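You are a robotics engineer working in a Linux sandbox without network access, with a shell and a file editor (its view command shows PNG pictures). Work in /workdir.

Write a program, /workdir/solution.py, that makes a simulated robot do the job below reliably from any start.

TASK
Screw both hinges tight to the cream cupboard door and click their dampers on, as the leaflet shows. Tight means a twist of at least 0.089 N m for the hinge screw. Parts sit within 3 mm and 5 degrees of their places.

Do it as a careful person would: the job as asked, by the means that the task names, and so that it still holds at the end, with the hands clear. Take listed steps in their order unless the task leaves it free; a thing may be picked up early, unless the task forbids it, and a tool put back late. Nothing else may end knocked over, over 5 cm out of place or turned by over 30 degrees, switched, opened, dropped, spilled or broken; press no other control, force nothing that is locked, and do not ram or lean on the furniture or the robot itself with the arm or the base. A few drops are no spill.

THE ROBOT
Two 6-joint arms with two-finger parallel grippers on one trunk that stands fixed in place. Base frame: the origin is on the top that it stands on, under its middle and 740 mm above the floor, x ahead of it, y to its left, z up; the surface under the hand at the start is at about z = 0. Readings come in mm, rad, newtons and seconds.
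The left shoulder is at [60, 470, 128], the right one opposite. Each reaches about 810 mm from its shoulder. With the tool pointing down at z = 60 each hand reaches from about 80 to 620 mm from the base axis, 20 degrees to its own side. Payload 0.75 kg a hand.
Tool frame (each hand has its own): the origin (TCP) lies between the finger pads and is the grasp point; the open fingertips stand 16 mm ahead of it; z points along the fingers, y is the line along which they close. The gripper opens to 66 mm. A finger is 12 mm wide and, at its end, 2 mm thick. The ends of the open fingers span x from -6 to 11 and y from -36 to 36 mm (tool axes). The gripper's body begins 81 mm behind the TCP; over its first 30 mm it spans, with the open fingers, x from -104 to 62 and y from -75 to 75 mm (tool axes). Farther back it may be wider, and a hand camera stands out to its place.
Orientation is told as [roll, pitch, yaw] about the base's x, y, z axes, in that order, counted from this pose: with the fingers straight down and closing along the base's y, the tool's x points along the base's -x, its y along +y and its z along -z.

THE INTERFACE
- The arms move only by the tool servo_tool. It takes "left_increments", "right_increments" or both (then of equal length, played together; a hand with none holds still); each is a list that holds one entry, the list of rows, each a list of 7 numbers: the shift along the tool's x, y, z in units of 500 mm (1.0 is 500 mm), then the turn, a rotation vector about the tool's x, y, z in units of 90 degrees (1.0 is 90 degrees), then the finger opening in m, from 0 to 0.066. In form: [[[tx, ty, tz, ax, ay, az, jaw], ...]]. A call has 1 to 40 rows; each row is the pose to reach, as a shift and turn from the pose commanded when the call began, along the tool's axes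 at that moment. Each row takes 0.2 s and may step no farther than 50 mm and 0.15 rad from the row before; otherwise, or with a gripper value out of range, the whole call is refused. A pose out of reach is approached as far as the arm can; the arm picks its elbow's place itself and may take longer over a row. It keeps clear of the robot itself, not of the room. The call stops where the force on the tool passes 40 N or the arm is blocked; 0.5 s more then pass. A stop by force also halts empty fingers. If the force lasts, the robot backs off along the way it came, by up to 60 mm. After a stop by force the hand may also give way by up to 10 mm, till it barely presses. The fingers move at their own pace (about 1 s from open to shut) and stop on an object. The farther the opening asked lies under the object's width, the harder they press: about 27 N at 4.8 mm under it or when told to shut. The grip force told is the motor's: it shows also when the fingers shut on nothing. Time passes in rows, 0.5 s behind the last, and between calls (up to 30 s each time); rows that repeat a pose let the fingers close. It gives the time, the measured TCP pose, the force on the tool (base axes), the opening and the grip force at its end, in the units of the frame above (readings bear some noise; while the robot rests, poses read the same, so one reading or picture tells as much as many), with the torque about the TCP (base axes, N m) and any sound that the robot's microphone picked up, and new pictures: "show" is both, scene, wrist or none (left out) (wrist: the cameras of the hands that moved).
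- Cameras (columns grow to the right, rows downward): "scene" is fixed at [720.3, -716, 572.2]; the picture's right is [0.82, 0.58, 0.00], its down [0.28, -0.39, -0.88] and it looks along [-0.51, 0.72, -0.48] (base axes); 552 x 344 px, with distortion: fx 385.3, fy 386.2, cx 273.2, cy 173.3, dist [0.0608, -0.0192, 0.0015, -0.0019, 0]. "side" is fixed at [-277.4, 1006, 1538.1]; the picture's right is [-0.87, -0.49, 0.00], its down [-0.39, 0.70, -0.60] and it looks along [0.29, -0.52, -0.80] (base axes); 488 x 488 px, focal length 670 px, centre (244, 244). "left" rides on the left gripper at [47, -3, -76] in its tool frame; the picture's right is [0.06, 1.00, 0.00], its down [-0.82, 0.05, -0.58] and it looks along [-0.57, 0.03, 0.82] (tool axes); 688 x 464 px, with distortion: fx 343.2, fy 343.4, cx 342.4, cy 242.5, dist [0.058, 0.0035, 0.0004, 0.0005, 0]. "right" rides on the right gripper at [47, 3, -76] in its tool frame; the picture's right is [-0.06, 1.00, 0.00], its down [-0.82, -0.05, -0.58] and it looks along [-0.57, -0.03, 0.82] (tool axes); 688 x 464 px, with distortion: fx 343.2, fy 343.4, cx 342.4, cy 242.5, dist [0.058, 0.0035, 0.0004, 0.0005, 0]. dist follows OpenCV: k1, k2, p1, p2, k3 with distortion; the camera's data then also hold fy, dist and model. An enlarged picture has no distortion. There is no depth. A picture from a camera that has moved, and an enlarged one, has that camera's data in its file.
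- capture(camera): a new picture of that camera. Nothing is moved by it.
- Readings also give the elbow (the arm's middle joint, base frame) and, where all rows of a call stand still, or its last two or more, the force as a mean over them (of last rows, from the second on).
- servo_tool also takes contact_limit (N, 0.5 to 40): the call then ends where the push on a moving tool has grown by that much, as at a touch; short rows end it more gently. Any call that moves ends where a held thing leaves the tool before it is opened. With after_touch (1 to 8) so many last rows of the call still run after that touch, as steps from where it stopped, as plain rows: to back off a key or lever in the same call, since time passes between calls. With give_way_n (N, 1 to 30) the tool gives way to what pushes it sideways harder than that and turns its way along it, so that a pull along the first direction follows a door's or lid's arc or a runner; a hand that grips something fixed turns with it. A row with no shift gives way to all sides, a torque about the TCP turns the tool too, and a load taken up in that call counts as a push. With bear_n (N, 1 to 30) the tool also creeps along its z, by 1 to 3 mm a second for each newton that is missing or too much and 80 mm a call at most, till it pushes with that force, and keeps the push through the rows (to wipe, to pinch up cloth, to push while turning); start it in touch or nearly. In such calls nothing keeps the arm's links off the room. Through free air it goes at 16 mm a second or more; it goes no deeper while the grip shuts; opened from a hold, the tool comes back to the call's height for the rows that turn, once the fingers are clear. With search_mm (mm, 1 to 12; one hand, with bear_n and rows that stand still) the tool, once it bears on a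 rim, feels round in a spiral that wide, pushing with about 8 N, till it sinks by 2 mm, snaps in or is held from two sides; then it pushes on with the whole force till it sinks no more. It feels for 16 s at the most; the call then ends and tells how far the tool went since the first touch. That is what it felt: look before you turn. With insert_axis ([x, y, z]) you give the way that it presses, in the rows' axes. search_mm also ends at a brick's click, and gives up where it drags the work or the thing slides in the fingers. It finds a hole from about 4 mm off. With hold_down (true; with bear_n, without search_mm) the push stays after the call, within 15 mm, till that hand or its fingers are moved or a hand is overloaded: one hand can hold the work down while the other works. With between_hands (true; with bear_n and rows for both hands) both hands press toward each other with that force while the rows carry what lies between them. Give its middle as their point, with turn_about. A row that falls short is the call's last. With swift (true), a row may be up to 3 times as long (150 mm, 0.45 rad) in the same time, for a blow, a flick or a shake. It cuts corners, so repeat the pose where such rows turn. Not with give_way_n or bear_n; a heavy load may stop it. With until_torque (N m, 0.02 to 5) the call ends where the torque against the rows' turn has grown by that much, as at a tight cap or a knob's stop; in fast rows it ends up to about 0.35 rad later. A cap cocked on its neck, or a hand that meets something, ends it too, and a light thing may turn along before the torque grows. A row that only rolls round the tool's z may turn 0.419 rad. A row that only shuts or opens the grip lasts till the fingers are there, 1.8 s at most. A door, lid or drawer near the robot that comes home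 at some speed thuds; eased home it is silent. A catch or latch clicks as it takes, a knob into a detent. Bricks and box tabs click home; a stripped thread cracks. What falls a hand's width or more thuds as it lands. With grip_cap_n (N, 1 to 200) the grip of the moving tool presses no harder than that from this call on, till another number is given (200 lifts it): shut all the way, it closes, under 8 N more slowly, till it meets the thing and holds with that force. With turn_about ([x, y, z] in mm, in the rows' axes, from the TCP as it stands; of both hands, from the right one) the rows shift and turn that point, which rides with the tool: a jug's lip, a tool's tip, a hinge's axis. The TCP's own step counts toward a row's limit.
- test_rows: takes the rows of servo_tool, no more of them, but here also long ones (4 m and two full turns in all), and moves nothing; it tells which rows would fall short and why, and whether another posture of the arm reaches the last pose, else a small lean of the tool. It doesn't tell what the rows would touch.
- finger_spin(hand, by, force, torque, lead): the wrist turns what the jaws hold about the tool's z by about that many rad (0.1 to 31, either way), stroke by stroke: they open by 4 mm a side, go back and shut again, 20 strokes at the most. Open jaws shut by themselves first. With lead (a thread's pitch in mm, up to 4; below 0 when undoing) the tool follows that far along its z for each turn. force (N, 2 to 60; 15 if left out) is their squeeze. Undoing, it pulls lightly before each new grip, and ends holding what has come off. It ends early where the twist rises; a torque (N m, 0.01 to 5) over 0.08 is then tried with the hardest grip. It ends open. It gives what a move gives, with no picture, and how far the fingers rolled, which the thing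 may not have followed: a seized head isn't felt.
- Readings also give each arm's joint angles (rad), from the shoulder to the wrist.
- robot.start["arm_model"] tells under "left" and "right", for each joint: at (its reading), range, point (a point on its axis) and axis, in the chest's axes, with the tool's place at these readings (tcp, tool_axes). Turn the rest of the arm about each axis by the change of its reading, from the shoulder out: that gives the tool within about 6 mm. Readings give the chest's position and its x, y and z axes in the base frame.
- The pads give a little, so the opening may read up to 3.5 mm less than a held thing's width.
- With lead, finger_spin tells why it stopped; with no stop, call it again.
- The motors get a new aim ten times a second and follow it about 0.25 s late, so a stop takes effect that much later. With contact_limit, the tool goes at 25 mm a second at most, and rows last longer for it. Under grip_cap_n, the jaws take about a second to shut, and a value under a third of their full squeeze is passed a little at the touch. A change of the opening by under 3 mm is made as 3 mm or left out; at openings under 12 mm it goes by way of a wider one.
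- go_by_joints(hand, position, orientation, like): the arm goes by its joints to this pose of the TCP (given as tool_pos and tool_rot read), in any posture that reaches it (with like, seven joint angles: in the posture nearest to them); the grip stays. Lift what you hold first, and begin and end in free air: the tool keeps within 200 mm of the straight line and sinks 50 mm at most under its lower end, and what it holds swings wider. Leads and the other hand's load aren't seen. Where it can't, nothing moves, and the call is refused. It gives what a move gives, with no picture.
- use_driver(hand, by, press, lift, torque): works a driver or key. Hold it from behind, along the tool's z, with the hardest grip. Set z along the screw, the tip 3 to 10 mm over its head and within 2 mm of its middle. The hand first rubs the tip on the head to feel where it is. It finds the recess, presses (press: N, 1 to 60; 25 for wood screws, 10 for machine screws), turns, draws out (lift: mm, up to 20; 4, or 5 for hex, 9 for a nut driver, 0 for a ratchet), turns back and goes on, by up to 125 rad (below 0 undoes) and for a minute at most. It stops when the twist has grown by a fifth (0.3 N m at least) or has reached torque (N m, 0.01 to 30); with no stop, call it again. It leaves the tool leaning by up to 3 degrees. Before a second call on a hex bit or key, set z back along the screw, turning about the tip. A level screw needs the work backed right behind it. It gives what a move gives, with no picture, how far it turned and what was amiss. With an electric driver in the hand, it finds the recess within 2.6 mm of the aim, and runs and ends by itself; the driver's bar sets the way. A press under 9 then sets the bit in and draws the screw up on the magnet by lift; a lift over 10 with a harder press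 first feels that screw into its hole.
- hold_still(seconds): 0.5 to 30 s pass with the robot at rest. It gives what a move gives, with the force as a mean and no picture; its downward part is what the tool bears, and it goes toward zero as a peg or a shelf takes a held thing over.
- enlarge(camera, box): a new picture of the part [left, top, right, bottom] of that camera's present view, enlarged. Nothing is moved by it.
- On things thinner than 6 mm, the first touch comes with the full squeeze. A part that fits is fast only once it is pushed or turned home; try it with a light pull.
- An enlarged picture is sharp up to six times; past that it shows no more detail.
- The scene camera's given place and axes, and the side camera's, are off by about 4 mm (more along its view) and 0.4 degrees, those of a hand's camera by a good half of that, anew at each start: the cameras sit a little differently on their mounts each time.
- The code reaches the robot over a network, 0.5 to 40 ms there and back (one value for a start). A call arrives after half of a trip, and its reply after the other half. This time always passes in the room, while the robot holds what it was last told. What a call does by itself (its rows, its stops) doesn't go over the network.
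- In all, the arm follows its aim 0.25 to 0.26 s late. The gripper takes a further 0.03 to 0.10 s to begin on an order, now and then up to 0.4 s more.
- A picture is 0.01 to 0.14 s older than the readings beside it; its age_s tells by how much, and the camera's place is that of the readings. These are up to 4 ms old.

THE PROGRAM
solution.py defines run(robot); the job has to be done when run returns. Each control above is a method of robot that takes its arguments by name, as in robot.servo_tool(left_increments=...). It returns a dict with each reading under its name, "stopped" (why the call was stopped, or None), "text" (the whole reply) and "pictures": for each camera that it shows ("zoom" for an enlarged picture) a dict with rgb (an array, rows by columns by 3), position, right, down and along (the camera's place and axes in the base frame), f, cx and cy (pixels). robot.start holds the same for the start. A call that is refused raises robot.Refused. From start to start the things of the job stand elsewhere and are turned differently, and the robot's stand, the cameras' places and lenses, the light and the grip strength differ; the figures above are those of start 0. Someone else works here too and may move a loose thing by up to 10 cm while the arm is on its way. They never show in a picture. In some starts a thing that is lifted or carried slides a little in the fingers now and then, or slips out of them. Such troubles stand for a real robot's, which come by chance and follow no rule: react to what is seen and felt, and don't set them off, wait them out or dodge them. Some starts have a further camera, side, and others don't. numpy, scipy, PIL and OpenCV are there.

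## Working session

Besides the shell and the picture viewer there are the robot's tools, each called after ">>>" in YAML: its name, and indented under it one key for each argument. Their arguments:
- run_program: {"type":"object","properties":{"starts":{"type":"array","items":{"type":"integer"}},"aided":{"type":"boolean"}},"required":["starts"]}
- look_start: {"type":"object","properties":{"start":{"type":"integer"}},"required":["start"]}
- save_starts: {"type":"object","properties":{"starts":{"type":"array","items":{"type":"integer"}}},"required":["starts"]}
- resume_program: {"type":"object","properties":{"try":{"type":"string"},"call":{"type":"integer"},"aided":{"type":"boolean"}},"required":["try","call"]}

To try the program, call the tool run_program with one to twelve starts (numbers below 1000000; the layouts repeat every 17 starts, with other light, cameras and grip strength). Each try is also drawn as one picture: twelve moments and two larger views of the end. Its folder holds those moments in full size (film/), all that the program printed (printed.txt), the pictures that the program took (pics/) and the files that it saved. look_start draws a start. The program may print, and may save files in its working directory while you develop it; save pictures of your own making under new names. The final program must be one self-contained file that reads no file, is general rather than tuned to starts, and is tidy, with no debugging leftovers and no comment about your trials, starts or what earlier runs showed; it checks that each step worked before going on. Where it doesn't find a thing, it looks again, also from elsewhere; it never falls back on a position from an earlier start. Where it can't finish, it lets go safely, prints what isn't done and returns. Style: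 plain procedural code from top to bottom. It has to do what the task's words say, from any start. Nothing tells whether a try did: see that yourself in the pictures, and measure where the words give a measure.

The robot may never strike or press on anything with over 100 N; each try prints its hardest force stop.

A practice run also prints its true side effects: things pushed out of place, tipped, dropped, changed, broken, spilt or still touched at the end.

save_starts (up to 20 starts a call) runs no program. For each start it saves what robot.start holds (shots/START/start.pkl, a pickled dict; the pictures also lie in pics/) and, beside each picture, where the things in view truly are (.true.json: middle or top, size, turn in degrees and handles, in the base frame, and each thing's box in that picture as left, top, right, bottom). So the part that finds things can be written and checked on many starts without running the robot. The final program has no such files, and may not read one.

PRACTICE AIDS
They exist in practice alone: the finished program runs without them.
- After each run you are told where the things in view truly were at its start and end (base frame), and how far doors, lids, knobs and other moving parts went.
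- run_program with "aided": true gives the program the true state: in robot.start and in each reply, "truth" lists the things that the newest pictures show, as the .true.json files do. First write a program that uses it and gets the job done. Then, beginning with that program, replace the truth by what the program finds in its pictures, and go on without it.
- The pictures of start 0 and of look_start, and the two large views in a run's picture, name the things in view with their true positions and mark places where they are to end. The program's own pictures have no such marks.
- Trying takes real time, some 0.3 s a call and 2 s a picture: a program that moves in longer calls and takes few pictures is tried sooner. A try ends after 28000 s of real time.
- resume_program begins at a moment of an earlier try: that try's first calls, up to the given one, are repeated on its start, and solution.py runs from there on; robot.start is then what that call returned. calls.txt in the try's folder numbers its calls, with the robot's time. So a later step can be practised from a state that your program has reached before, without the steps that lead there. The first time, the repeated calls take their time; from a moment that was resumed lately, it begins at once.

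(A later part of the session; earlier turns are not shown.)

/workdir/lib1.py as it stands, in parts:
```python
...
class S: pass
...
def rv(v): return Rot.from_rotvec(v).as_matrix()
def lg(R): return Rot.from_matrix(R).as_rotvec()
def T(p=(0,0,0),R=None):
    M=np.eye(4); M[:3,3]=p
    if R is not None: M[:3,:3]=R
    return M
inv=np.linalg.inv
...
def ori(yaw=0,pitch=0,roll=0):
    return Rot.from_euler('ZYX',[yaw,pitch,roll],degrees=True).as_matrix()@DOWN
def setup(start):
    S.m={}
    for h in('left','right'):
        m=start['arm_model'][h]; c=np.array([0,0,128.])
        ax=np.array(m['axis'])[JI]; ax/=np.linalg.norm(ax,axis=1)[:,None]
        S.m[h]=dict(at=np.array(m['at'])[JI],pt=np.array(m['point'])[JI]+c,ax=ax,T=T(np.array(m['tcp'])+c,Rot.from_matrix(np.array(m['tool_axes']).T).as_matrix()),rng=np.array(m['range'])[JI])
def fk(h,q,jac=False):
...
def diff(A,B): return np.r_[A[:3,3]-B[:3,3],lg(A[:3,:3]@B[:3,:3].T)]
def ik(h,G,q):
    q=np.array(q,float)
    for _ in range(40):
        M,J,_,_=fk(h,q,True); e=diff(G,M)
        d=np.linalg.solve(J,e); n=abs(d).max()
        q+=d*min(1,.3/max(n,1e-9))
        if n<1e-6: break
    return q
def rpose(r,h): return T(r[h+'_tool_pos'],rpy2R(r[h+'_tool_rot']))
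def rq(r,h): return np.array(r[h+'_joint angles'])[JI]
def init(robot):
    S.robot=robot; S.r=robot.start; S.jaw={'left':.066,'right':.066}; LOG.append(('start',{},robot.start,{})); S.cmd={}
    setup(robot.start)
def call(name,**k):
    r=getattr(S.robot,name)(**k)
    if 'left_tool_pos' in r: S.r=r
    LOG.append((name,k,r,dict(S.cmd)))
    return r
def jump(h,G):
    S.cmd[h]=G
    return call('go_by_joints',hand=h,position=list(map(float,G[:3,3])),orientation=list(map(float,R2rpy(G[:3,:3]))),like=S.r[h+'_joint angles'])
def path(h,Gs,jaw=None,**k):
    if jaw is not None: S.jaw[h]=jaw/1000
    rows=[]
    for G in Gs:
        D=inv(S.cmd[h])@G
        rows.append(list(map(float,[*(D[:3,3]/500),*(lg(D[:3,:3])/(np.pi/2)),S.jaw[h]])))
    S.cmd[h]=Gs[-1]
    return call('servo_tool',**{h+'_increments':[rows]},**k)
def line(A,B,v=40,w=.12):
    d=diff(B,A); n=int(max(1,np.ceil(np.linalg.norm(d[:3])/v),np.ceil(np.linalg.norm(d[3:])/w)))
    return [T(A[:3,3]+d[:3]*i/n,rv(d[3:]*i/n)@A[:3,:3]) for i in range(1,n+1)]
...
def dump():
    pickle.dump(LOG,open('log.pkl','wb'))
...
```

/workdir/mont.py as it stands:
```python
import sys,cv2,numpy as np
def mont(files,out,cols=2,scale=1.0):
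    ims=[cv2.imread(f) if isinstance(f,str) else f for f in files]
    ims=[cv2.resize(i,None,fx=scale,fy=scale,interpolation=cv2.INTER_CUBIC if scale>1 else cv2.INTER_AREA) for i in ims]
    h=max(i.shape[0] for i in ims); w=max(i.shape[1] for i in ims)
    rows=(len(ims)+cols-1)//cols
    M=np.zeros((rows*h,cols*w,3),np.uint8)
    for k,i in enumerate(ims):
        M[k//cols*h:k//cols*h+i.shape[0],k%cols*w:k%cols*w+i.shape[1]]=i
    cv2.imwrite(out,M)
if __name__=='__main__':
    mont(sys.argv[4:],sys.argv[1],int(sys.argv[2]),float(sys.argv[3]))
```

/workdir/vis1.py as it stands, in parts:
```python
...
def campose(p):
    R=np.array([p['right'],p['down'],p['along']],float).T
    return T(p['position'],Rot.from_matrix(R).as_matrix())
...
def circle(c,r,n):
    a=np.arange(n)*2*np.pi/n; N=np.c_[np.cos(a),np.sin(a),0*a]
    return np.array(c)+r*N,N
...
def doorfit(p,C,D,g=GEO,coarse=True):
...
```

>>> run_program:
  starts: [6,11,0]
  aided: true

```text
start 6: the program ran to its end; ended at 418 s after 278 calls; force stops 0; side effects: none; picture: runs/006_start6/film.png
truly, at the start (base frame, mm): cup hinge middle [524.0, 346.0, 11.0], turned -81.0 degrees; cup hinge middle [234.0, 77.0, 11.0], turned 119.0 degrees; hinge damper middle [221.0, 215.0, 9.0], turned 54.0 degrees; hinge screw middle [215.0, -134.0, 3.0], turned -92.0 degrees; hinge screw middle [284.0, -38.0, 4.0], turned -102.0 degrees; hinge damper middle [490.0, 447.0, 9.0], turned 102.0 degrees; hinge screw middle [177.0, -38.0, 4.0], turned -159.0 degrees; hinge screw middle [89.0, -168.0, 3.0], turned 180.0 degrees; cupboard door middle [430.0, 30.0, 9.0], turned -90.0 degrees; electric cross screwdriver middle [466.0, -263.0, 159.0], turned -100.0 degrees; way bar (green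 end pushed in: it drives in; red: o middle [462.0, -262.0, 108.0], slid to 5.0 (shut -5.0, open 5.0); cross screwdriver middle [452.0, -346.0, 101.0], turned -100.0 degrees; tool block middle [460.0, -306.0, 35.0], turned -100.0 degrees; leaflet middle [707.0, 92.0, 133.0], turned -90.0 degrees
truly, at the end (base frame, mm): cup hinge middle [524.0, 346.0, 11.0], turned -81.0 degrees; cup hinge middle [234.0, 77.0, 11.0], turned 119.0 degrees; hinge damper middle [221.0, 215.0, 9.0], turned 54.0 degrees; hinge screw middle [215.0, -134.0, 3.0], turned -92.0 degrees; hinge screw middle [284.0, -38.0, 4.0], turned -102.0 degrees; hinge damper middle [490.0, 447.0, 9.0], turned 102.0 degrees; hinge screw middle [177.0, -38.0, 4.0], turned -159.0 degrees; hinge screw middle [89.0, -168.0, 3.0], turned 180.0 degrees; electric cross screwdriver middle [466.0, -263.0, 159.0], turned -100.0 degrees; cross screwdriver middle [452.0, -346.0, 101.0], turned -100.0 degrees; way bar (green end pushed in: it drives in; red: o middle [462.0, -262.0, 108.0], slid to 5.0 (shut -5.0, open 5.0); electric cross screwdriver shaft middle [467.0, -264.0, 55.0], turned to 0.0 degrees (shut 0.0, open 360.0); tool block middle [460.0, -306.0, 35.0], turned -100.0 degrees
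truly, parts that move: way bar (green end pushed in: it drives in; red: o slides from -5 (shut) to 5 (open) mm: 5 at the start, 5 to 5 on the way, 5 at the end; electric cross screwdriver shaft turns from 0 (shut) to 360 (open) degrees: 0 at the start, 0 to 0 on the way, 0 at the end

start 11: the program ran to its end; ended at 417 s after 278 calls; force stops 0; side effects: none; picture: runs/006_start11/film.png
truly, at the start (base frame, mm): cup hinge middle [288.0, 452.0, 15.0], turned -13.0 degrees; cup hinge middle [202.0, 34.0, 11.0], turned -102.0 degrees; hinge damper middle [160.0, 130.0, 9.0], turned 73.0 degrees; hinge screw middle [177.0, -87.0, 3.0], turned 152.0 degrees; hinge screw middle [207.0, -152.0, 3.0], turned 177.0 degrees; hinge damper middle [390.0, 413.0, 9.0], turned 106.0 degrees; hinge screw middle [328.0, -209.0, 3.0], turned -20.0 degrees; electric cross screwdriver middle [448.0, -250.0, 159.0], turned -101.0 degrees; way bar (green end pushed in: it drives in; red: o middle [444.0, -249.0, 108.0], slid to 5.0 (shut -5.0, open 5.0); cross screwdriver middle [433.0, -333.0, 101.0], turned -101.0 degrees; cupboard door middle [430.0, 30.0, 9.0], turned -90.0 degrees; tool block middle [441.0, -292.0, 35.0], turned -101.0 degrees; leaflet middle [689.0, 27.0, 133.0], turned -89.0 degrees
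truly, at the end (base frame, mm): cup hinge middle [288.0, 452.0, 15.0], turned -13.0 degrees; cup hinge middle [202.0, 34.0, 11.0], turned -102.0 degrees; hinge damper middle [160.0, 130.0, 9.0], turned 73.0 degrees; hinge screw middle [177.0, -87.0, 3.0], turned 152.0 degrees; hinge screw middle [207.0, -152.0, 3.0], turned 177.0 degrees; hinge damper middle [390.0, 413.0, 9.0], turned 106.0 degrees; hinge screw middle [328.0, -209.0, 3.0], turned -20.0 degrees; hinge screw middle [146.0, -38.0, 3.0], turned -88.0 degrees; cross screwdriver middle [433.0, -333.0, 101.0], turned -101.0 degrees; electric cross screwdriver middle [448.0, -250.0, 159.0], turned -101.0 degrees; way bar (green end pushed in: it drives in; red: o middle [444.0, -249.0, 108.0], slid to 5.0 (shut -5.0, open 5.0); electric cross screwdriver shaft middle [449.0, -250.0, 55.0], turned to 0.0 degrees (shut 0.0, open 360.0); tool block middle [441.0, -292.0, 35.0], turned -101.0 degrees
truly, parts that move: way bar (green end pushed in: it drives in; red: o slides from -5 (shut) to 5 (open) mm: 5 at the start, 5 to 5 on the way, 5 at the end; electric cross screwdriver shaft turns from 0 (shut) to 360 (open) degrees: 0 at the start, 0 to 0 on the way, 0 at the end

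start 0: the program crashed; ended at 420 s after 277 calls; force stops 0; side effects: none; picture: runs/006_start0/film.png
truly, at the start (base frame, mm): cup hinge middle [133.0, 316.0, 11.0], turned -147.0 degrees; cup hinge middle [365.0, 456.0, 11.0], turned 85.0 degrees; hinge damper middle [604.0, 325.0, 9.0], turned 45.0 degrees; hinge screw middle [131.0, -233.0, 4.0], turned 65.0 degrees; hinge screw middle [177.0, -354.0, 3.0], turned -100.0 degrees; hinge damper middle [415.0, 317.0, 9.0], turned 52.0 degrees; hinge screw middle [259.0, 43.0, 3.0], turned 24.0 degrees; electric cross screwdriver middle [390.0, -229.0, 159.0], turned -57.0 degrees; way bar (green end pushed in: it drives in; red: o middle [387.0, -231.0, 108.0], slid to 5.0 (shut -5.0, open 5.0); cupboard door middle [430.0, 80.0, 9.0], turned -90.0 degrees; tool block middle [414.0, -264.0, 35.0], turned -58.0 degrees; cross screwdriver middle [437.0, -299.0, 101.0], turned -58.0 degrees; leaflet middle [687.0, 9.0, 133.0], turned -90.0 degrees
truly, at the end (base frame, mm): cup hinge middle [133.0, 316.0, 11.0], turned -147.0 degrees; cup hinge middle [365.0, 456.0, 11.0], turned 85.0 degrees; hinge damper middle [604.0, 325.0, 9.0], turned 45.0 degrees; hinge screw middle [131.0, -233.0, 4.0], turned 65.0 degrees; hinge screw middle [177.0, -354.0, 3.0], turned -100.0 degrees; hinge damper middle [415.0, 317.0, 9.0], turned 52.0 degrees; hinge screw middle [259.0, 43.0, 3.0], turned 24.0 degrees; hinge screw middle [125.0, -123.0, 4.0], turned 167.0 degrees; cupboard door middle [430.0, 80.0, 9.0], turned -90.0 degrees; electric cross screwdriver middle [390.0, -229.0, 159.0], turned -57.0 degrees; way bar (green end pushed in: it drives in; red: o middle [387.0, -231.0, 108.0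], slid to 5.0 (shut -5.0, open 5.0); tool block middle [414.0, -264.0, 35.0], turned -58.0 degrees; cross screwdriver middle [437.0, -299.0, 101.0], turned -58.0 degrees
truly, parts that move: way bar (green end pushed in: it drives in; red: o slides from -5 (shut) to 5 (open) mm: 5 at the start, 5 to 5 on the way, 5 at the end; electric cross screwdriver shaft turns from 0 (shut) to 360 (open) degrees: 0 at the start, 0 to 0 on the way, 0 at the end
Traceback (most recent call last):
  File "solution.py", line 104, in run
    jump(h,T([250,door[1]+sg*50,220],ori()))
    ~~~~^^^^^^^^^^^^^^^^^^^^^^^^^^^^^^^^^^^^
  File "solution.py", line 57, in jump
    return call('go_by_joints',hand=h,position=list(map(float,G[:3,3])),orientation=list(map(float,R2rpy(G[:3,:3]))),like=S.r[h+'_joint angles'])
  File "solution.py", line 51, in call
    r=getattr(S.robot,name)(**k)
Refused: it found no way there; nothing moved
```

```bash
cd /workdir; cat > an.py <<'E'
from vis1 import *
out=[]
for R,dy in [('006_start6',30),('006_start11',30)]:
  L=pickle.load(open('runs/'+R+'/log.pkl','rb')); setup(L[0][2]); D=np.array([430,dy,18.])
  for i,(name,k,r,cmd) in enumerate(L):
    if name!='capture': continue
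    h=k['camera']; p=r['pictures'][h]; C0=campose(p)
    try: C,o=doorfit(p,C0,D)
    except Exception as e: print(i,e); continue
    rr={a:b for a,b in L[i-1][2].items() if a!='pictures'}
    out.append(dict(R=R,i=i,h=h,D=D,p={a:b for a,b in p.items() if a!='rgb'},C=C,o=o,r=rr,r0=L[i-2][2],cmd=cmd[h],start={'arm_model':L[0][2]['arm_model']}))
pickle.dump(out,open('fits.pkl','wb'))
for h in('left','right'):
    X=np.array([inv(rpose(o['r'],h))@campose(o['p']) for o in out if o['h']==h])
    print(h,np.round(X.mean(0),5).tolist(),X[:,:3,3].std(0))
E
python3 an.py; cat > an2.py <<'E'
from vis1 import *
out=pickle.load(open('fits.pkl','rb'))
# command versus reading, in joint space
for R in('006_start6','006_start11'):
  for h in('left','right'):
    O=[o for o in out if o['R']==R and o['h']==h]; setup(O[0]['start'])
    prev=None;rows=[]
    for o in O:
        q=ik(h,rpose(o['r'],h),rq(o['r'],h)); qc=ik(h,o['cmd'],q); q0=ik(h,rpose(o['r0'],h),q)
        M,J,_,_=fk(h,q,True); J[:3]/=1000
        tau=J.T@np.r_[o['r'][h+'_ft_force'],o['r'][h+'_moment']]
        if prev is not None: rows.append(np.r_[qc-q,qc-prev,tau,q-q0])
        prev=qc
    A=np.array(rows)
    print(R,h)
    for j in range(6):
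        s=np.sign(A[:,6+j]); big=abs(A[:,6+j])>.05
        c=np.linalg.lstsq(np.c_[s,s*0+1][big],A[big,j],rcond=None)[0]
        k=np.polyfit(A[:,j],A[:,12+j],1)
        print(' j',j,'lag mrad',(c*1e3),'res',(np.std(A[big,j]-c[0]*s[big]-c[1])*1e3).round(2),'k',k,'res',np.std(A[:,12+j]-np.polyval(k,A[:,j])).round(3),'creep',(np.mean(A[big,18+j]*s[big])*1e3).round(2))
E
python3 an2.py
```

```text
left [[0.05963, -0.81653, -0.57421, 46.90302], [0.99822, 0.0491, 0.03385, -2.90755], [0.00055, -0.57521, 0.81801, -76.01726], [0.0, 0.0, 0.0, 1.0]] [0.47 0.62 0.23]
right [[-0.05986, -0.81652, -0.5742, 46.73431], [0.99821, -0.04864, -0.0349, 2.78511], [0.00056, -0.57526, 0.81797, -76.80145], [0.0, 0.0, 0.0, 1.0]] [1.1  1.35 0.54]
006_start6 left
 j 0 lag mrad [ 2.32 -0.17] res 2.91 k [-41.98   0.  ] res 0.483 creep 0.16
 j 1 lag mrad [  9.08 -14.29] res 6.73 k [19.87  0.82] res 0.72 creep 0.58
 j 2 lag mrad [  7.11 -12.51] res 7.83 k [-167.88   -1.88] res 2.031 creep 0.82
 j 3 lag mrad [ 3.83 -0.86] res 2.5 k [6.09 0.03] res 0.157 creep 0.16
 j 4 lag mrad [1.37 0.89] res 5.65 k [139.72  -0.02] res 1.888 creep 0.58
 j 5 lag mrad [4.85 0.85] res 3.79 k [-13.51   0.01] res 0.075 creep 0.12
006_start6 right
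 j 0 lag mrad [3.58 0.07] res 2.19 k [-61.07  -0.04] res 0.648 creep 0.22
 j 1 lag mrad [ 10.34 -17.75] res 7.25 k [49.09  1.35] res 1.094 creep 0.83
 j 2 lag mrad [  8.84 -11.05] res 11.03 k [-158.46   -2.17] res 2.418 creep 1.33
 j 3 lag mrad [4.36 0.79] res 2.38 k [-1.34  0.02] res 0.207 creep 0.05
 j 4 lag mrad [ 2.54 -0.14] res 6.1 k [122.11  -0.26] res 2.423 creep 0.17
 j 5 lag mrad [6.42 0.49] res 4.15 k [-15.47   0.01] res 0.068 creep 0.38
006_start11 left
 j 0 lag mrad [2.94 0.39] res 2.54 k [-17.21  -0.02] res 0.493 creep 0.15
 j 1 lag mrad [  8.28 -13.67] res 6.39 k [32.45  1.05] res 0.683 creep 0.53
 j 2 lag mrad [  6.06 -13.16] res 7.64 k [-202.16   -2.3 ] res 1.827 creep 0.64
 j 3 lag mrad [3.42 0.29] res 2.99 k [3.29 0.01] res 0.166 creep 0.2
 j 4 lag mrad [1.5  0.62] res 5.66 k [162.19   0.05] res 1.798 creep 0.18
 j 5 lag mrad [4.73 0.69] res 4.29 k [-13.5    0.02] res 0.085 creep 0.31
006_start11 right
 j 0 lag mrad [4.07 0.4 ] res 2.51 k [-43.33  -0.05] res 0.609 creep 0.22
 j 1 lag mrad [ 10.55 -19.8 ] res 8.02 k [9.88 0.55] res 0.993 creep 0.41
 j 2 lag mrad [ 6.71 -7.95] res 12.43 k [-86.79  -1.29] res 2.635 creep 0.39
 j 3 lag mrad [3.88 0.57] res 3.01 k [-0.22 -0.01] res 0.187 creep 0.04
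 j 4 lag mrad [ 1.98 -1.05] res 6.79 k [65.14 -0.42] res 2.32 creep -0.11
 j 5 lag mrad [3.83 0.61] res 3.76 k [-13.52   0.01] res 0.077 creep 0.11
```

```bash
cd /workdir; cat > an2.py <<'E'
from vis1 import *
out=pickle.load(open('fits.pkl','rb'))
for R in('006_start6','006_start11'):
  for h in('left','right'):
    O=[o for o in out if o['R']==R and o['h']==h]; setup(O[0]['start'])
    Ms=[rpose(o['r'],h) for o in O]; Cs=[campose(o['p']) for o in O]
    A=np.vstack([np.c_[M[:3,:3],np.eye(3)] for M in Ms]); b=np.concatenate([C[:3,3]-M[:3,3] for M,C in zip(Ms,Cs)])
    x=np.linalg.lstsq(A,b,rcond=None)[0]; print(R,h,x,'res',(A@x-b).std())
    X=[M[:3,:3].T@C[:3,:3] for M,C in zip(Ms,Cs)]; Xm=Rot.from_matrix(X).mean(); print('  rot',np.round(Xm.as_rotvec(),5).tolist(),np.degrees(np.std([lg(x@Xm.as_matrix().T) for x in X],0)))
    d=np.array([diff(fk(h,rq(o['r'],h)),M) for o,M in zip(O,Ms)]); print('  fk',d.mean(0),d.std(0))
    d=np.array([diff(o['C'],C) for o,C in zip(O,Cs)]); d[:,3:]*=57.3; print('  err',np.median(d,0),d.std(0))
E
python3 an2.py
```

```text
006_start6 left [ 47.    -2.81 -75.7    0.35   0.58   0.31] res 0.15378906876371182
  rot [-0.48985, -0.4617, 1.45995] [0.04 0.04 0.03]
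  fk [-0.02  0.01  0.05  0.    0.   -0.  ] [0.28 0.23 0.26 0.   0.   0.  ]
  err [-0.84 -5.   -6.19  3.16 -3.76 -0.8 ] [1.94 1.18 2.99 0.83 0.76 0.75]
006_start6 right [ 47.01   2.81 -75.58   0.28   1.57   1.17] res 0.15106819851140504
  rot [-0.46889, -0.49818, 1.57493] [0.03 0.04 0.04]
  fk [-0.02 -0.04  0.05  0.    0.   -0.  ] [0.34 0.27 0.33 0.   0.   0.  ]
  err [-0.29 -3.57  3.83  0.64  1.99 -1.29] [2.57 2.1  2.13 0.22 0.18 0.32]
006_start11 left [ 47.01  -2.8  -75.79  -0.16  -0.83   0.3 ] res 0.1671311268850641
  rot [-0.48983, -0.46282, 1.4591] [0.04 0.07 0.04]
  fk [ 0.   -0.    0.01 -0.   -0.   -0.  ] [0.29 0.26 0.34 0.   0.   0.  ]
  err [-2.43  1.92  3.79 -1.76  0.84  1.87] [1.67 1.   1.45 0.17 0.32 0.38]
006_start11 right [ 47.02   2.82 -75.79   0.44  -1.86   1.2 ] res 0.1514871621762557
  rot [-0.46862, -0.49903, 1.5736] [0.05 0.06 0.03]
  fk [ 0.1  -0.02  0.08  0.   -0.   -0.  ] [0.28 0.23 0.36 0.   0.   0.  ]
  err [ 2.17 -3.76  6.82  2.23  4.68 -2.96] [3.16 1.45 2.85 0.41 0.31 0.77]
```

```bash
cd /workdir; cat > an3.py <<'E'
from vis1 import *
out=pickle.load(open('fits.pkl','rb'))
XC={'left':T([47,-2.8,-75.7],rv([-0.48984,-0.4622,1.4595])),'right':T([47,2.8,-75.7],rv([-0.46875,-0.4986,1.5743]))}
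def grav(h,q):
    M,J,A,P=fk(h,q,True)
    pts=[((P[1]+P[2])/2,1.0,1),((P[2]+P[4])/2,.9,2),(P[4]+M[:3,2]*80-M[:3,0]*10,.8,5)]
    t=np.zeros(6)
    for c,m,last in pts:
        for j in range(last+1): t[j]+=A[j]@np.cross((c-P[j])/1000,[0,0,-9.81*m])
    return t
for R in('006_start6','006_start11'):
  for h in('left','right'):
    O=[o for o in out if o['R']==R and o['h']==h]; setup(O[0]['start'])
    prev=None
    for o in O:
        o['q']=ik(h,rpose(o['r'],h),rq(o['r'],h)); o['g']=grav(h,o['q']); o['s']=np.zeros(6) if prev is None else np.clip((o['q']-prev)/.02,-1,1); prev=o['q']
        J=o['o']['J']; o['W']=np.linalg.cholesky(J.T@J).T
    O=[o for o in O[1:] if o['o']['ok'].sum()>90 and np.median(abs(o['o']['res']))<.2]
    def model(x,o):
        q=o['q']+(x[:6]+x[12:18]*o['g']+x[18:24]*o['s']+x[24:30]*np.tanh(o['g']/.05)+x[36:42]*(o['q']-O[0]['q']))*.01
        return T(x[30:33],rv(x[33:36]*.01))@fk(h,q)@XC[h]@T(x[6:9],rv(x[9:12]*.01))
    def err(x,o):
        d=diff(model(x,o),o['C']); d[3:]*=100; return d
    print(R,h,len(O))
    for nm,idx in[('off',range(12)),('+flex',range(18)),('+base',[*range(18),*range(30,36)]),('+dir',[*range(24),*range(30,36)]),('+gsign',[*range(18),*range(24,36)]),('all',range(42))]:
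        idx=list(idx)
        def full(y): x=np.zeros(42);x[idx]=y;return x
        s=least_squares(lambda y:np.r_[np.concatenate([o['W']@err(full(y),o) for o in O]),y*.3],np.zeros(len(idx)),loss='soft_l1',f_scale=1.5)
        x=full(s.x); E=np.array([err(x,o) for o in O])
        print('  ',nm,'cost',round(s.cost),'med err',np.median(abs(E),0))
        if nm in('+base','all'): print(x.reshape(-1,6))
E
time python3 an3.py
```

```text
006_start6 left 42
   off cost 652 med err [0.71 1.39 0.7  0.38 0.31 0.13]
   +flex cost 394 med err [0.58 0.98 0.36 0.25 0.21 0.12]
   +base cost 177 med err [0.21 0.15 0.26 0.07 0.1  0.05]
[[ 1.87  0.82  0.66 -7.67  1.24  0.58]
 [-0.28 -0.69  1.54 -0.32  0.2  -0.4 ]
 [-0.   -0.02 -0.25 -0.16  0.24 -1.21]
 [ 0.    0.    0.    0.    0.    0.  ]
 [ 0.    0.    0.    0.    0.    0.  ]
 [-0.43 -1.54 -2.79  0.64 -0.5  -0.63]
 [ 0.    0.    0.    0.    0.    0.  ]]
   +dir cost 173 med err [0.2  0.15 0.23 0.07 0.09 0.05]
   +gsign cost 173 med err [0.18 0.17 0.28 0.07 0.09 0.06]
   all cost 157 med err [0.19 0.21 0.28 0.07 0.09 0.07]
[[ 1.99  0.99 -0.14 -7.69  1.3   0.52]
 [-0.29 -0.44  1.02 -0.3   0.18 -0.35]
 [-0.   -0.18 -0.08 -0.64 -0.34  0.21]
 [ 0.   -0.01  0.01  0.01 -0.    0.01]
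 [-0.    0.99 -0.14  0.02  0.03  0.07]
 [-0.4  -0.87 -3.88  0.83 -0.34 -0.5 ]
 [-0.2   0.7  -0.07 -0.07 -0.14 -0.06]]
006_start6 right 39
   off cost 160 med err [0.47 0.46 0.28 0.1  0.13 0.06]
   +flex cost 122 med err [0.27 0.39 0.19 0.09 0.1  0.07]
   +base cost 78 med err [0.09 0.11 0.06 0.05 0.04 0.05]
[[-1.78  0.05  0.83  3.48  0.56  1.16]
 [ 1.48 -0.09 -6.77 -0.15  0.16  0.66]
 [-0.   -0.01 -0.04 -0.36 -0.55 -1.35]
 [ 0.    0.    0.    0.    0.    0.  ]
 [ 0.    0.    0.    0.    0.    0.  ]
 [ 0.67 -1.3   0.42  0.05 -0.19  0.67]
 [ 0.    0.    0.    0.    0.    0.  ]]
   +dir cost 77 med err [0.09 0.11 0.07 0.06 0.04 0.06]
   +gsign cost 77 med err [0.08 0.11 0.07 0.05 0.04 0.05]
   all cost 74 med err [0.07 0.11 0.07 0.05 0.05 0.05]
[[-1.76  0.06  0.4   3.5   0.51  1.14]
 [ 1.43 -0.14 -6.85 -0.16  0.16  0.66]
 [-0.    0.   -0.07 -0.51 -0.52  0.18]
 [ 0.    0.    0.    0.01 -0.    0.01]
 [ 0.    0.06  0.4  -0.    0.02 -0.07]
 [ 0.68 -1.52  0.76  0.05 -0.17  0.61]
 [-0.15 -0.14 -0.02 -0.18 -0.01  0.  ]]
006_start11 left 44
   off cost 294 med err [0.31 0.51 0.35 0.11 0.11 0.07]
   +flex cost 174 med err [0.31 0.61 0.24 0.17 0.1  0.06]
   +base cost 108 med err [0.15 0.14 0.13 0.05 0.06 0.04]
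[[-0.24 -0.01  1.13  2.56 -2.58  0.98]
 [ 1.3   1.54 -4.65  0.09  0.81 -1.4 ]
 [-0.   -0.01 -0.08 -0.13  0.07  0.56]
 [ 0.    0.    0.    0.    0.    0.  ]
 [ 0.    0.    0.    0.    0.    0.  ]
 [ 0.01  0.76  1.61 -0.06 -0.12  0.62]
 [ 0.    0.    0.    0.    0.    0.  ]]
   +dir cost 106 med err [0.14 0.14 0.13 0.05 0.06 0.04]
   +gsign cost 106 med err [0.14 0.15 0.13 0.06 0.05 0.04]
   all cost 96 med err [0.14 0.15 0.16 0.05 0.08 0.03]
[[-0.17  0.03  0.4   2.55 -2.52  0.95]
 [ 1.34  1.49 -4.5   0.11  0.81 -1.38]
 [-0.   -0.01 -0.05 -0.82 -0.11  0.06]
 [ 0.    0.   -0.    0.    0.    0.  ]
 [ 0.    0.03  0.4  -0.03  0.03  0.16]
 [ 0.02  1.09  1.65 -0.06 -0.1   0.67]
 [-0.04 -0.02  0.05 -0.51 -0.04 -0.08]]
006_start11 right 44
   off cost 489 med err [0.57 1.86 0.41 0.53 0.2  0.14]
   +flex cost 406 med err [0.56 1.44 0.33 0.41 0.23 0.17]
   +base cost 138 med err [0.12 0.17 0.18 0.06 0.07 0.05]
[[-2.39 -0.15 -0.97  7.86  1.26  2.07]
 [ 1.06  1.56 -3.75  0.13 -0.74  1.25]
 [ 0.   -0.01  0.08 -0.93 -0.34  0.43]
 [ 0.    0.    0.    0.    0.    0.  ]
 [ 0.    0.    0.    0.    0.    0.  ]
 [ 0.84 -3.95 -0.15  0.14  0.61 -0.11]
 [ 0.    0.    0.    0.    0.    0.  ]]
   +dir cost 132 med err [0.11 0.19 0.18 0.06 0.07 0.05]
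   +gsign cost 137 med err [0.12 0.18 0.18 0.06 0.07 0.05]
   all cost 115 med err [0.14 0.25 0.23 0.07 0.07 0.06]
[[-2.31  0.9  -1.01  7.89  1.22  2.08]
 [ 1.04  1.6  -4.11  0.13 -0.75  1.28]
 [-0.   -0.21  0.26 -1.57 -0.65  0.38]
 [ 0.01  0.01  0.02  0.01  0.01  0.01]
 [-0.    0.9  -1.01 -0.01  0.03  0.04]
 [ 0.85 -4.85  0.06  0.05  0.69 -0.21]
 [-0.29  0.85 -0.03 -0.37 -0.06  0.03]]
real	1m11.227s
user	1m21.301s
sys	0m0.030s
```

```bash
cd /workdir; cat >> lib1.py <<'E'
def grav(h,q):
    M,J,A,P=fk(h,q,True)
    pts=[((P[1]+P[2])/2,1.0,1),((P[2]+P[4])/2,.9,2),(P[4]+M[:3,2]*80-M[:3,0]*10,.8,5)]
    t=np.zeros(6)
    for c,m,last in pts:
        for j in range(last+1): t[j]+=A[j]@np.cross((c-P[j])/1000,[0,0,-9.81*m])
    return t
E
cat > m.py <<'E'
def run(robot):
    init(robot)
    rng=np.random.default_rng(1)
    park={'left':T([230,400,250],ori()),'right':T([170,-300,250],ori())}
    for h in park: r=jump(h,park[h])
    h='right'
    for G in [T([250,-120,120],ori(0,0)),T([340,50,120],ori(0,-30)),T([170,-330,120],ori(0,0))]:
        jump(h,G); call('hold_still',seconds=2)
        q0=ik(h,G,rq(S.r,h))
        seq=[*range(0,40,4),*range(40,-41,-4),*range(-40,1,4)]
        for k,d in enumerate(seq):
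            path(h,[fk(h,q0+d*1e-3*np.array([.5,1,1,1,1,1]))])
            if k%10==0: call('hold_still',seconds=.5); call('hold_still',seconds=2)
    dump()
E
cat lib1.py m.py > solution.py
```

```text
(no output)
```

>>> run_program:
  starts: [6,7]
  aided: true

```text
start 6: the program ran to its end; ended at 160 s after 164 calls; force stops 0; side effects: none; picture: runs/007_start6/film.png
truly, at the start (base frame, mm): cup hinge middle [524.0, 346.0, 11.0], turned -81.0 degrees; cup hinge middle [234.0, 77.0, 11.0], turned 119.0 degrees; hinge damper middle [221.0, 215.0, 9.0], turned 54.0 degrees; hinge screw middle [215.0, -134.0, 3.0], turned -92.0 degrees; hinge screw middle [284.0, -38.0, 4.0], turned -102.0 degrees; hinge damper middle [490.0, 447.0, 9.0], turned 102.0 degrees; hinge screw middle [177.0, -38.0, 4.0], turned -159.0 degrees; hinge screw middle [89.0, -168.0, 3.0], turned 180.0 degrees; cupboard door middle [430.0, 30.0, 9.0], turned -90.0 degrees; electric cross screwdriver middle [466.0, -263.0, 159.0], turned -100.0 degrees; way bar (green end pushed in: it drives in; red: o middle [462.0, -262.0, 108.0], slid to 5.0 (shut -5.0, open 5.0); cross screwdriver middle [452.0, -346.0, 101.0], turned -100.0 degrees; tool block middle [460.0, -306.0, 35.0], turned -100.0 degrees; leaflet middle [707.0, 92.0, 133.0], turned -90.0 degrees
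truly, at the end (base frame, mm): cup hinge middle [524.0, 346.0, 11.0], turned -81.0 degrees; cup hinge middle [234.0, 77.0, 11.0], turned 119.0 degrees; hinge damper middle [221.0, 215.0, 9.0], turned 54.0 degrees; hinge screw middle [215.0, -134.0, 3.0], turned -92.0 degrees; hinge screw middle [284.0, -38.0, 4.0], turned -102.0 degrees; hinge damper middle [490.0, 447.0, 9.0], turned 102.0 degrees; hinge screw middle [177.0, -38.0, 4.0], turned -159.0 degrees; hinge screw middle [89.0, -168.0, 3.0], turned 180.0 degrees; cross screwdriver middle [452.0, -346.0, 101.0], turned -100.0 degrees; way bar (green end pushed in: it drives in; red: o middle [462.0, -262.0, 108.0], slid to 5.0 (shut -5.0, open 5.0); tool block middle [460.0, -306.0, 35.0], turned -100.0 degrees; electric cross screwdriver middle [466.0, -263.0, 159.0], turned -100.0 degrees
truly, parts that move: way bar (green end pushed in: it drives in; red: o slides from -5 (shut) to 5 (open) mm: 5 at the start, 5 to 5 on the way, 5 at the end

start 7: the program ran to its end; ended at 161 s after 164 calls; force stops 0; side effects: none; picture: runs/007_start7/film.png
truly, at the start (base frame, mm): cup hinge middle [402.0, 313.0, 11.0], turned 87.0 degrees; cup hinge middle [231.0, 185.0, 11.0], turned 29.0 degrees; hinge damper middle [620.0, 364.0, 9.0], turned 138.0 degrees; hinge screw middle [415.0, -276.0, 3.0], turned -28.0 degrees; hinge damper middle [551.0, 219.0, 9.0], turned -26.0 degrees; hinge screw middle [182.0, -92.0, 3.0], turned -19.0 degrees; hinge screw middle [123.0, -162.0, 3.0], turned -157.0 degrees; cupboard door middle [430.0, -20.0, 9.0], turned -90.0 degrees; electric cross screwdriver middle [504.0, -284.0, 159.0], turned -91.0 degrees; way bar (green end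 pushed in: it drives in; red: o middle [499.0, -285.0, 108.0], slid to 5.0 (shut -5.0, open 5.0); electric cross screwdriver shaft middle [505.0, -285.0, 55.0], turned to 0.0 degrees (shut 0.0, open 360.0); cross screwdriver middle [504.0, -369.0, 101.0], turned -91.0 degrees; tool block middle [504.0, -327.0, 35.0], turned -91.0 degrees; leaflet middle [696.0, -16.0, 133.0], turned -89.0 degrees
truly, at the end (base frame, mm): cup hinge middle [402.0, 313.0, 11.0], turned 87.0 degrees; cup hinge middle [231.0, 185.0, 11.0], turned 29.0 degrees; hinge damper middle [620.0, 364.0, 9.0], turned 138.0 degrees; hinge screw middle [415.0, -276.0, 3.0], turned -28.0 degrees; hinge damper middle [551.0, 219.0, 9.0], turned -26.0 degrees; hinge screw middle [182.0, -92.0, 3.0], turned -19.0 degrees; hinge screw middle [123.0, -162.0, 3.0], turned -157.0 degrees; way bar (green end pushed in: it drives in; red: o middle [499.0, -285.0, 108.0], slid to 5.0 (shut -5.0, open 5.0); cross screwdriver middle [504.0, -369.0, 101.0], turned -91.0 degrees; electric cross screwdriver middle [504.0, -284.0, 159.0], turned -91.0 degrees; electric cross screwdriver shaft middle [505.0, -285.0, 55.0], turned to 0.0 degrees (shut 0.0, open 360.0); tool block middle [504.0, -327.0, 35.0], turned -91.0 degrees; cupboard door middle [430.0, -20.0, 9.0], turned -90.0 degrees
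truly, parts that move: way bar (green end pushed in: it drives in; red: o slides from -5 (shut) to 5 (open) mm: 5 at the start, 5 to 5 on the way, 5 at the end; electric cross screwdriver shaft turns from 0 (shut) to 360 (open) degrees: 0 at the start, 0 to 0 on the way, 0 at the end
```

```bash
cd /workdir; python3 -c "import matplotlib" ; cat > plot.py <<'E'
import numpy as np,cv2
def plot(series,title='',w=420,h=300):
    im=np.full((h,w,3),255,np.uint8); xs=np.concatenate([s[0] for s in series]); ys=np.concatenate([s[1] for s in series])
    x0,x1,y0,y1=xs.min(),xs.max(),ys.min(),ys.max()
    f=lambda x,y:(int(20+(x-x0)/(x1-x0+1e-9)*(w-30)),int(h-20-(y-y0)/(y1-y0+1e-9)*(h-45)))
    cv2.line(im,f(x0,0),f(x1,0),(200,200,200)); cv2.line(im,f(0,y0),f(0,y1),(200,200,200))
    for s,c in zip(series,[(255,0,0),(0,0,255),(0,150,0),(0,150,200),(150,0,150),(0,0,0)]):
        P=[f(x,y) for x,y in zip(*s[:2])]
        for a,b in zip(P,P[1:]):
            if len(s)<3: cv2.line(im,a,b,c,1,cv2.LINE_AA)
        for a in P: cv2.circle(im,a,2,c,-1)
    cv2.putText(im,f'{title} x[{x0:.1f},{x1:.1f}] y[{y0:.1f},{y1:.1f}]',(5,14),0,.45,(0,0,0),1,cv2.LINE_AA)
    return im
E
cat > an.py <<'E'
from vis1 import *
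from plot import plot
from mont import mont
ims=[]
for R in('007_start6','007_start7'):
    L=pickle.load(open('runs/'+R+'/log.pkl','rb')); setup(L[0][2]); h='right'; G=[]
    for name,k,r,cmd in L[3:]:
        if name=='go_by_joints': G.append([]); q0=ik(h,cmd[h],rq(r,h)); print(q0,grav(h,q0))
        q=ik(h,rpose(r,h),rq(r,h)); qc=ik(h,cmd[h],q); G[-1].append(np.r_[qc-q0,q-q0]*1e3)
    G=[np.array(g) for g in G]
    for j in range(6): ims.append(plot([(g[:,j],g[:,j]-g[:,6+j]) for g in G],f'lag j{j}'))
mont(ims,'v/a.png',3,1)
E
python3 an.py
```

```text
[1.07 0.18 1.7  0.   1.26 1.07] [ 0.    5.98  3.54  0.07  0.04 -0.  ]
[ 1.24  0.76  0.84 -0.5   1.38  1.3 ] [ 0.    9.21  3.8   0.36  0.1  -0.  ]
[ 0.9  -0.55  2.44  0.    1.25  0.9 ] [ 0.    1.24  3.54  0.06  0.05 -0.  ]
[1.07 0.18 1.7  0.   1.26 1.07] [ 0.    5.97  3.54  0.07  0.04 -0.  ]
[ 1.24  0.76  0.84 -0.5   1.38  1.3 ] [ 0.    9.21  3.8   0.36  0.1  -0.  ]
[ 0.9  -0.55  2.44  0.    1.25  0.9 ] [ 0.    1.24  3.54  0.06  0.05 -0.  ]Traceback (most recent call last):
  File "<string>", line 1, in <module>
    import matplotlib
ModuleNotFoundError: No module named 'matplotlib'
```

View /workdir/v/a.png

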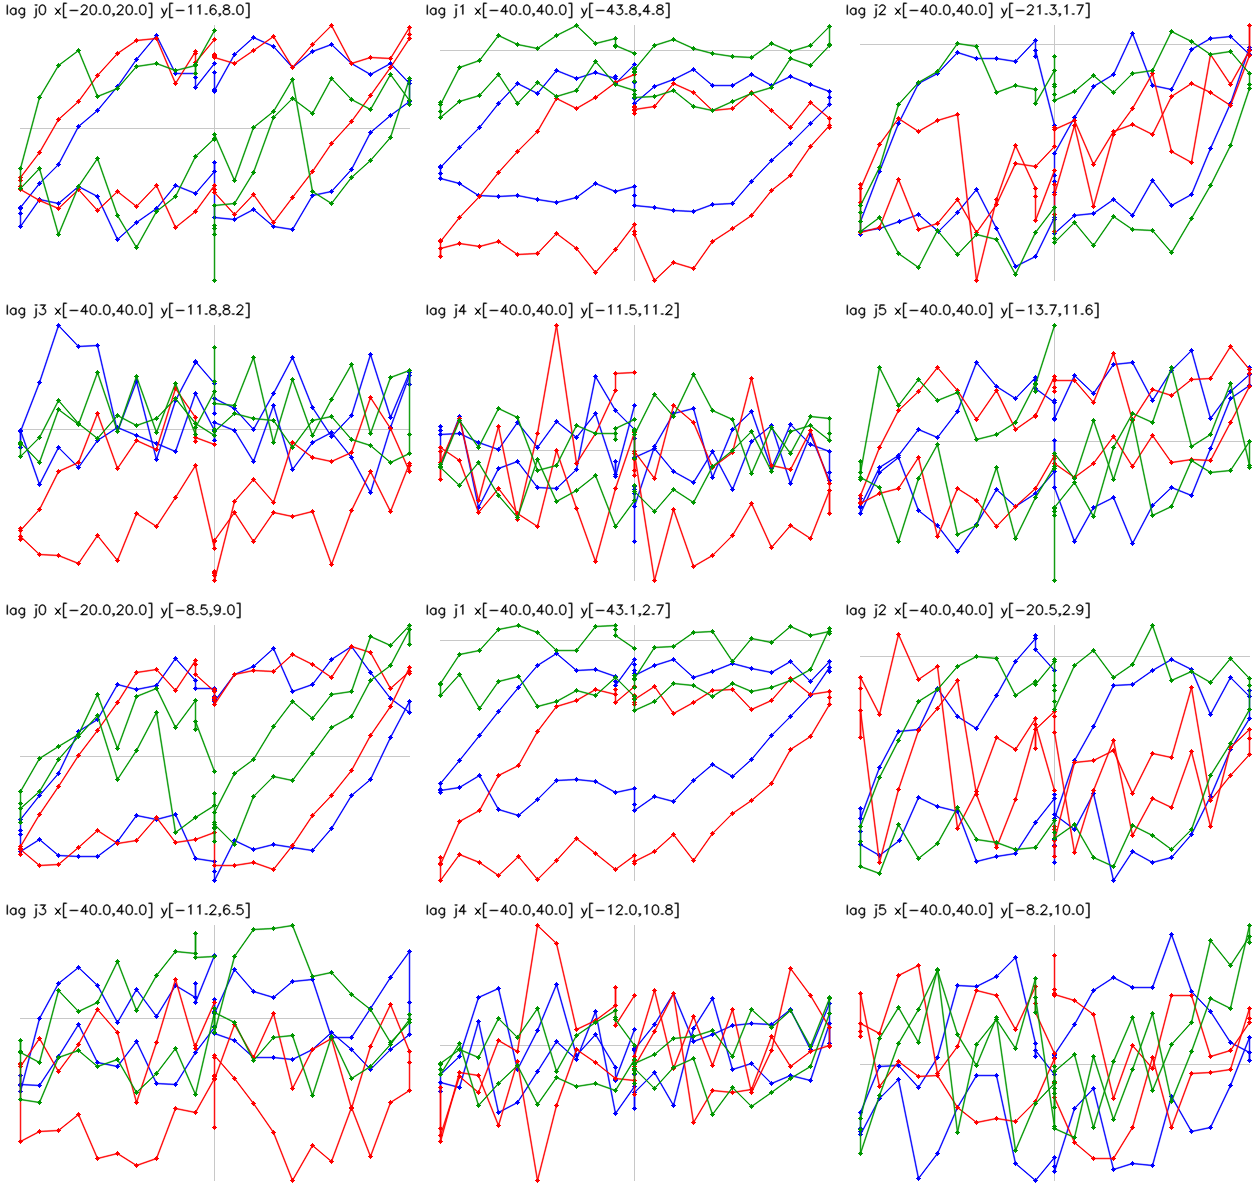

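```bash
cd /workdir; cat > m.py <<'E'
def run(robot):
    init(robot)
    park={'left':T([230,400,250],ori()),'right':T([170,-300,250],ori())}
    for h in park: r=jump(h,park[h])
    h='right'
    G=T([330,-60,120],ori(0,0))
    jump(h,G)
    for i in range(6): call('hold_still',seconds=1)
    for i in range(10): path(h,[G])
    for i in range(6): path(h,[G]*10)
    for i in range(10): path(h,[T([0,0,-.2])@S.cmd[h]])
    for i in range(10): path(h,[T([0,0,-2])@S.cmd[h]])
    for i in range(6): path(h,line(S.cmd[h],T([0,0,-2])@S.cmd[h],v=.2))
    for i in range(6): path(h,line(S.cmd[h],T([0,0,-2])@S.cmd[h],v=1),contact_limit=10)
    for i in range(6): jump(h,T([0,0,-2])@S.cmd[h])
    for i in range(6): path('left',[T([0,0,-2])@S.cmd['left']])
    dump()
E
cat lib1.py m.py > solution.py
```

```text
(no output)
```

>>> run_program:
  starts: [6]
  aided: true

```text
start 6: the program ran to its end; ended at 80 s after 69 calls; force stops 0; side effects: none; picture: runs/008_start6/film.png
truly, at the start (base frame, mm): cup hinge middle [524.0, 346.0, 11.0], turned -81.0 degrees; cup hinge middle [234.0, 77.0, 11.0], turned 119.0 degrees; hinge damper middle [221.0, 215.0, 9.0], turned 54.0 degrees; hinge screw middle [215.0, -134.0, 3.0], turned -92.0 degrees; hinge screw middle [284.0, -38.0, 4.0], turned -102.0 degrees; hinge damper middle [490.0, 447.0, 9.0], turned 102.0 degrees; hinge screw middle [177.0, -38.0, 4.0], turned -159.0 degrees; hinge screw middle [89.0, -168.0, 3.0], turned 180.0 degrees; cupboard door middle [430.0, 30.0, 9.0], turned -90.0 degrees; electric cross screwdriver middle [466.0, -263.0, 159.0], turned -100.0 degrees; way bar (green end pushed in: it drives in; red: o middle [462.0, -262.0, 108.0], slid to 5.0 (shut -5.0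, open 5.0); cross screwdriver middle [452.0, -346.0, 101.0], turned -100.0 degrees; tool block middle [460.0, -306.0, 35.0], turned -100.0 degrees; leaflet middle [707.0, 92.0, 133.0], turned -90.0 degrees
truly, at the end (base frame, mm): cup hinge middle [524.0, 346.0, 11.0], turned -81.0 degrees; cup hinge middle [234.0, 77.0, 11.0], turned 119.0 degrees; hinge damper middle [221.0, 215.0, 9.0], turned 54.0 degrees; hinge screw middle [215.0, -134.0, 3.0], turned -92.0 degrees; hinge screw middle [284.0, -38.0, 4.0], turned -102.0 degrees; hinge damper middle [490.0, 447.0, 9.0], turned 102.0 degrees; hinge screw middle [177.0, -38.0, 4.0], turned -159.0 degrees; hinge screw middle [89.0, -168.0, 3.0], turned 180.0 degrees; cupboard door middle [430.0, 30.0, 9.0], turned -90.0 degrees; way bar (green end pushed in: it drives in; red: o middle [462.0, -262.0, 108.0], slid to 5.0 (shut -5.0, open 5.0); electric cross screwdriver middle [466.0, -263.0, 159.0], turned -100.0 degrees; tool block middle [460.0, -306.0, 35.0], turned -100.0 degrees; cross screwdriver middle [452.0, -346.0, 101.0], turned -100.0 degrees; leaflet middle [707.0, 92.0, 133.0], turned -90.0 degrees
truly, parts that move: way bar (green end pushed in: it drives in; red: o slides from -5 (shut) to 5 (open) mm: 5 at the start, 5 to 5 on the way, 5 at the end
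```

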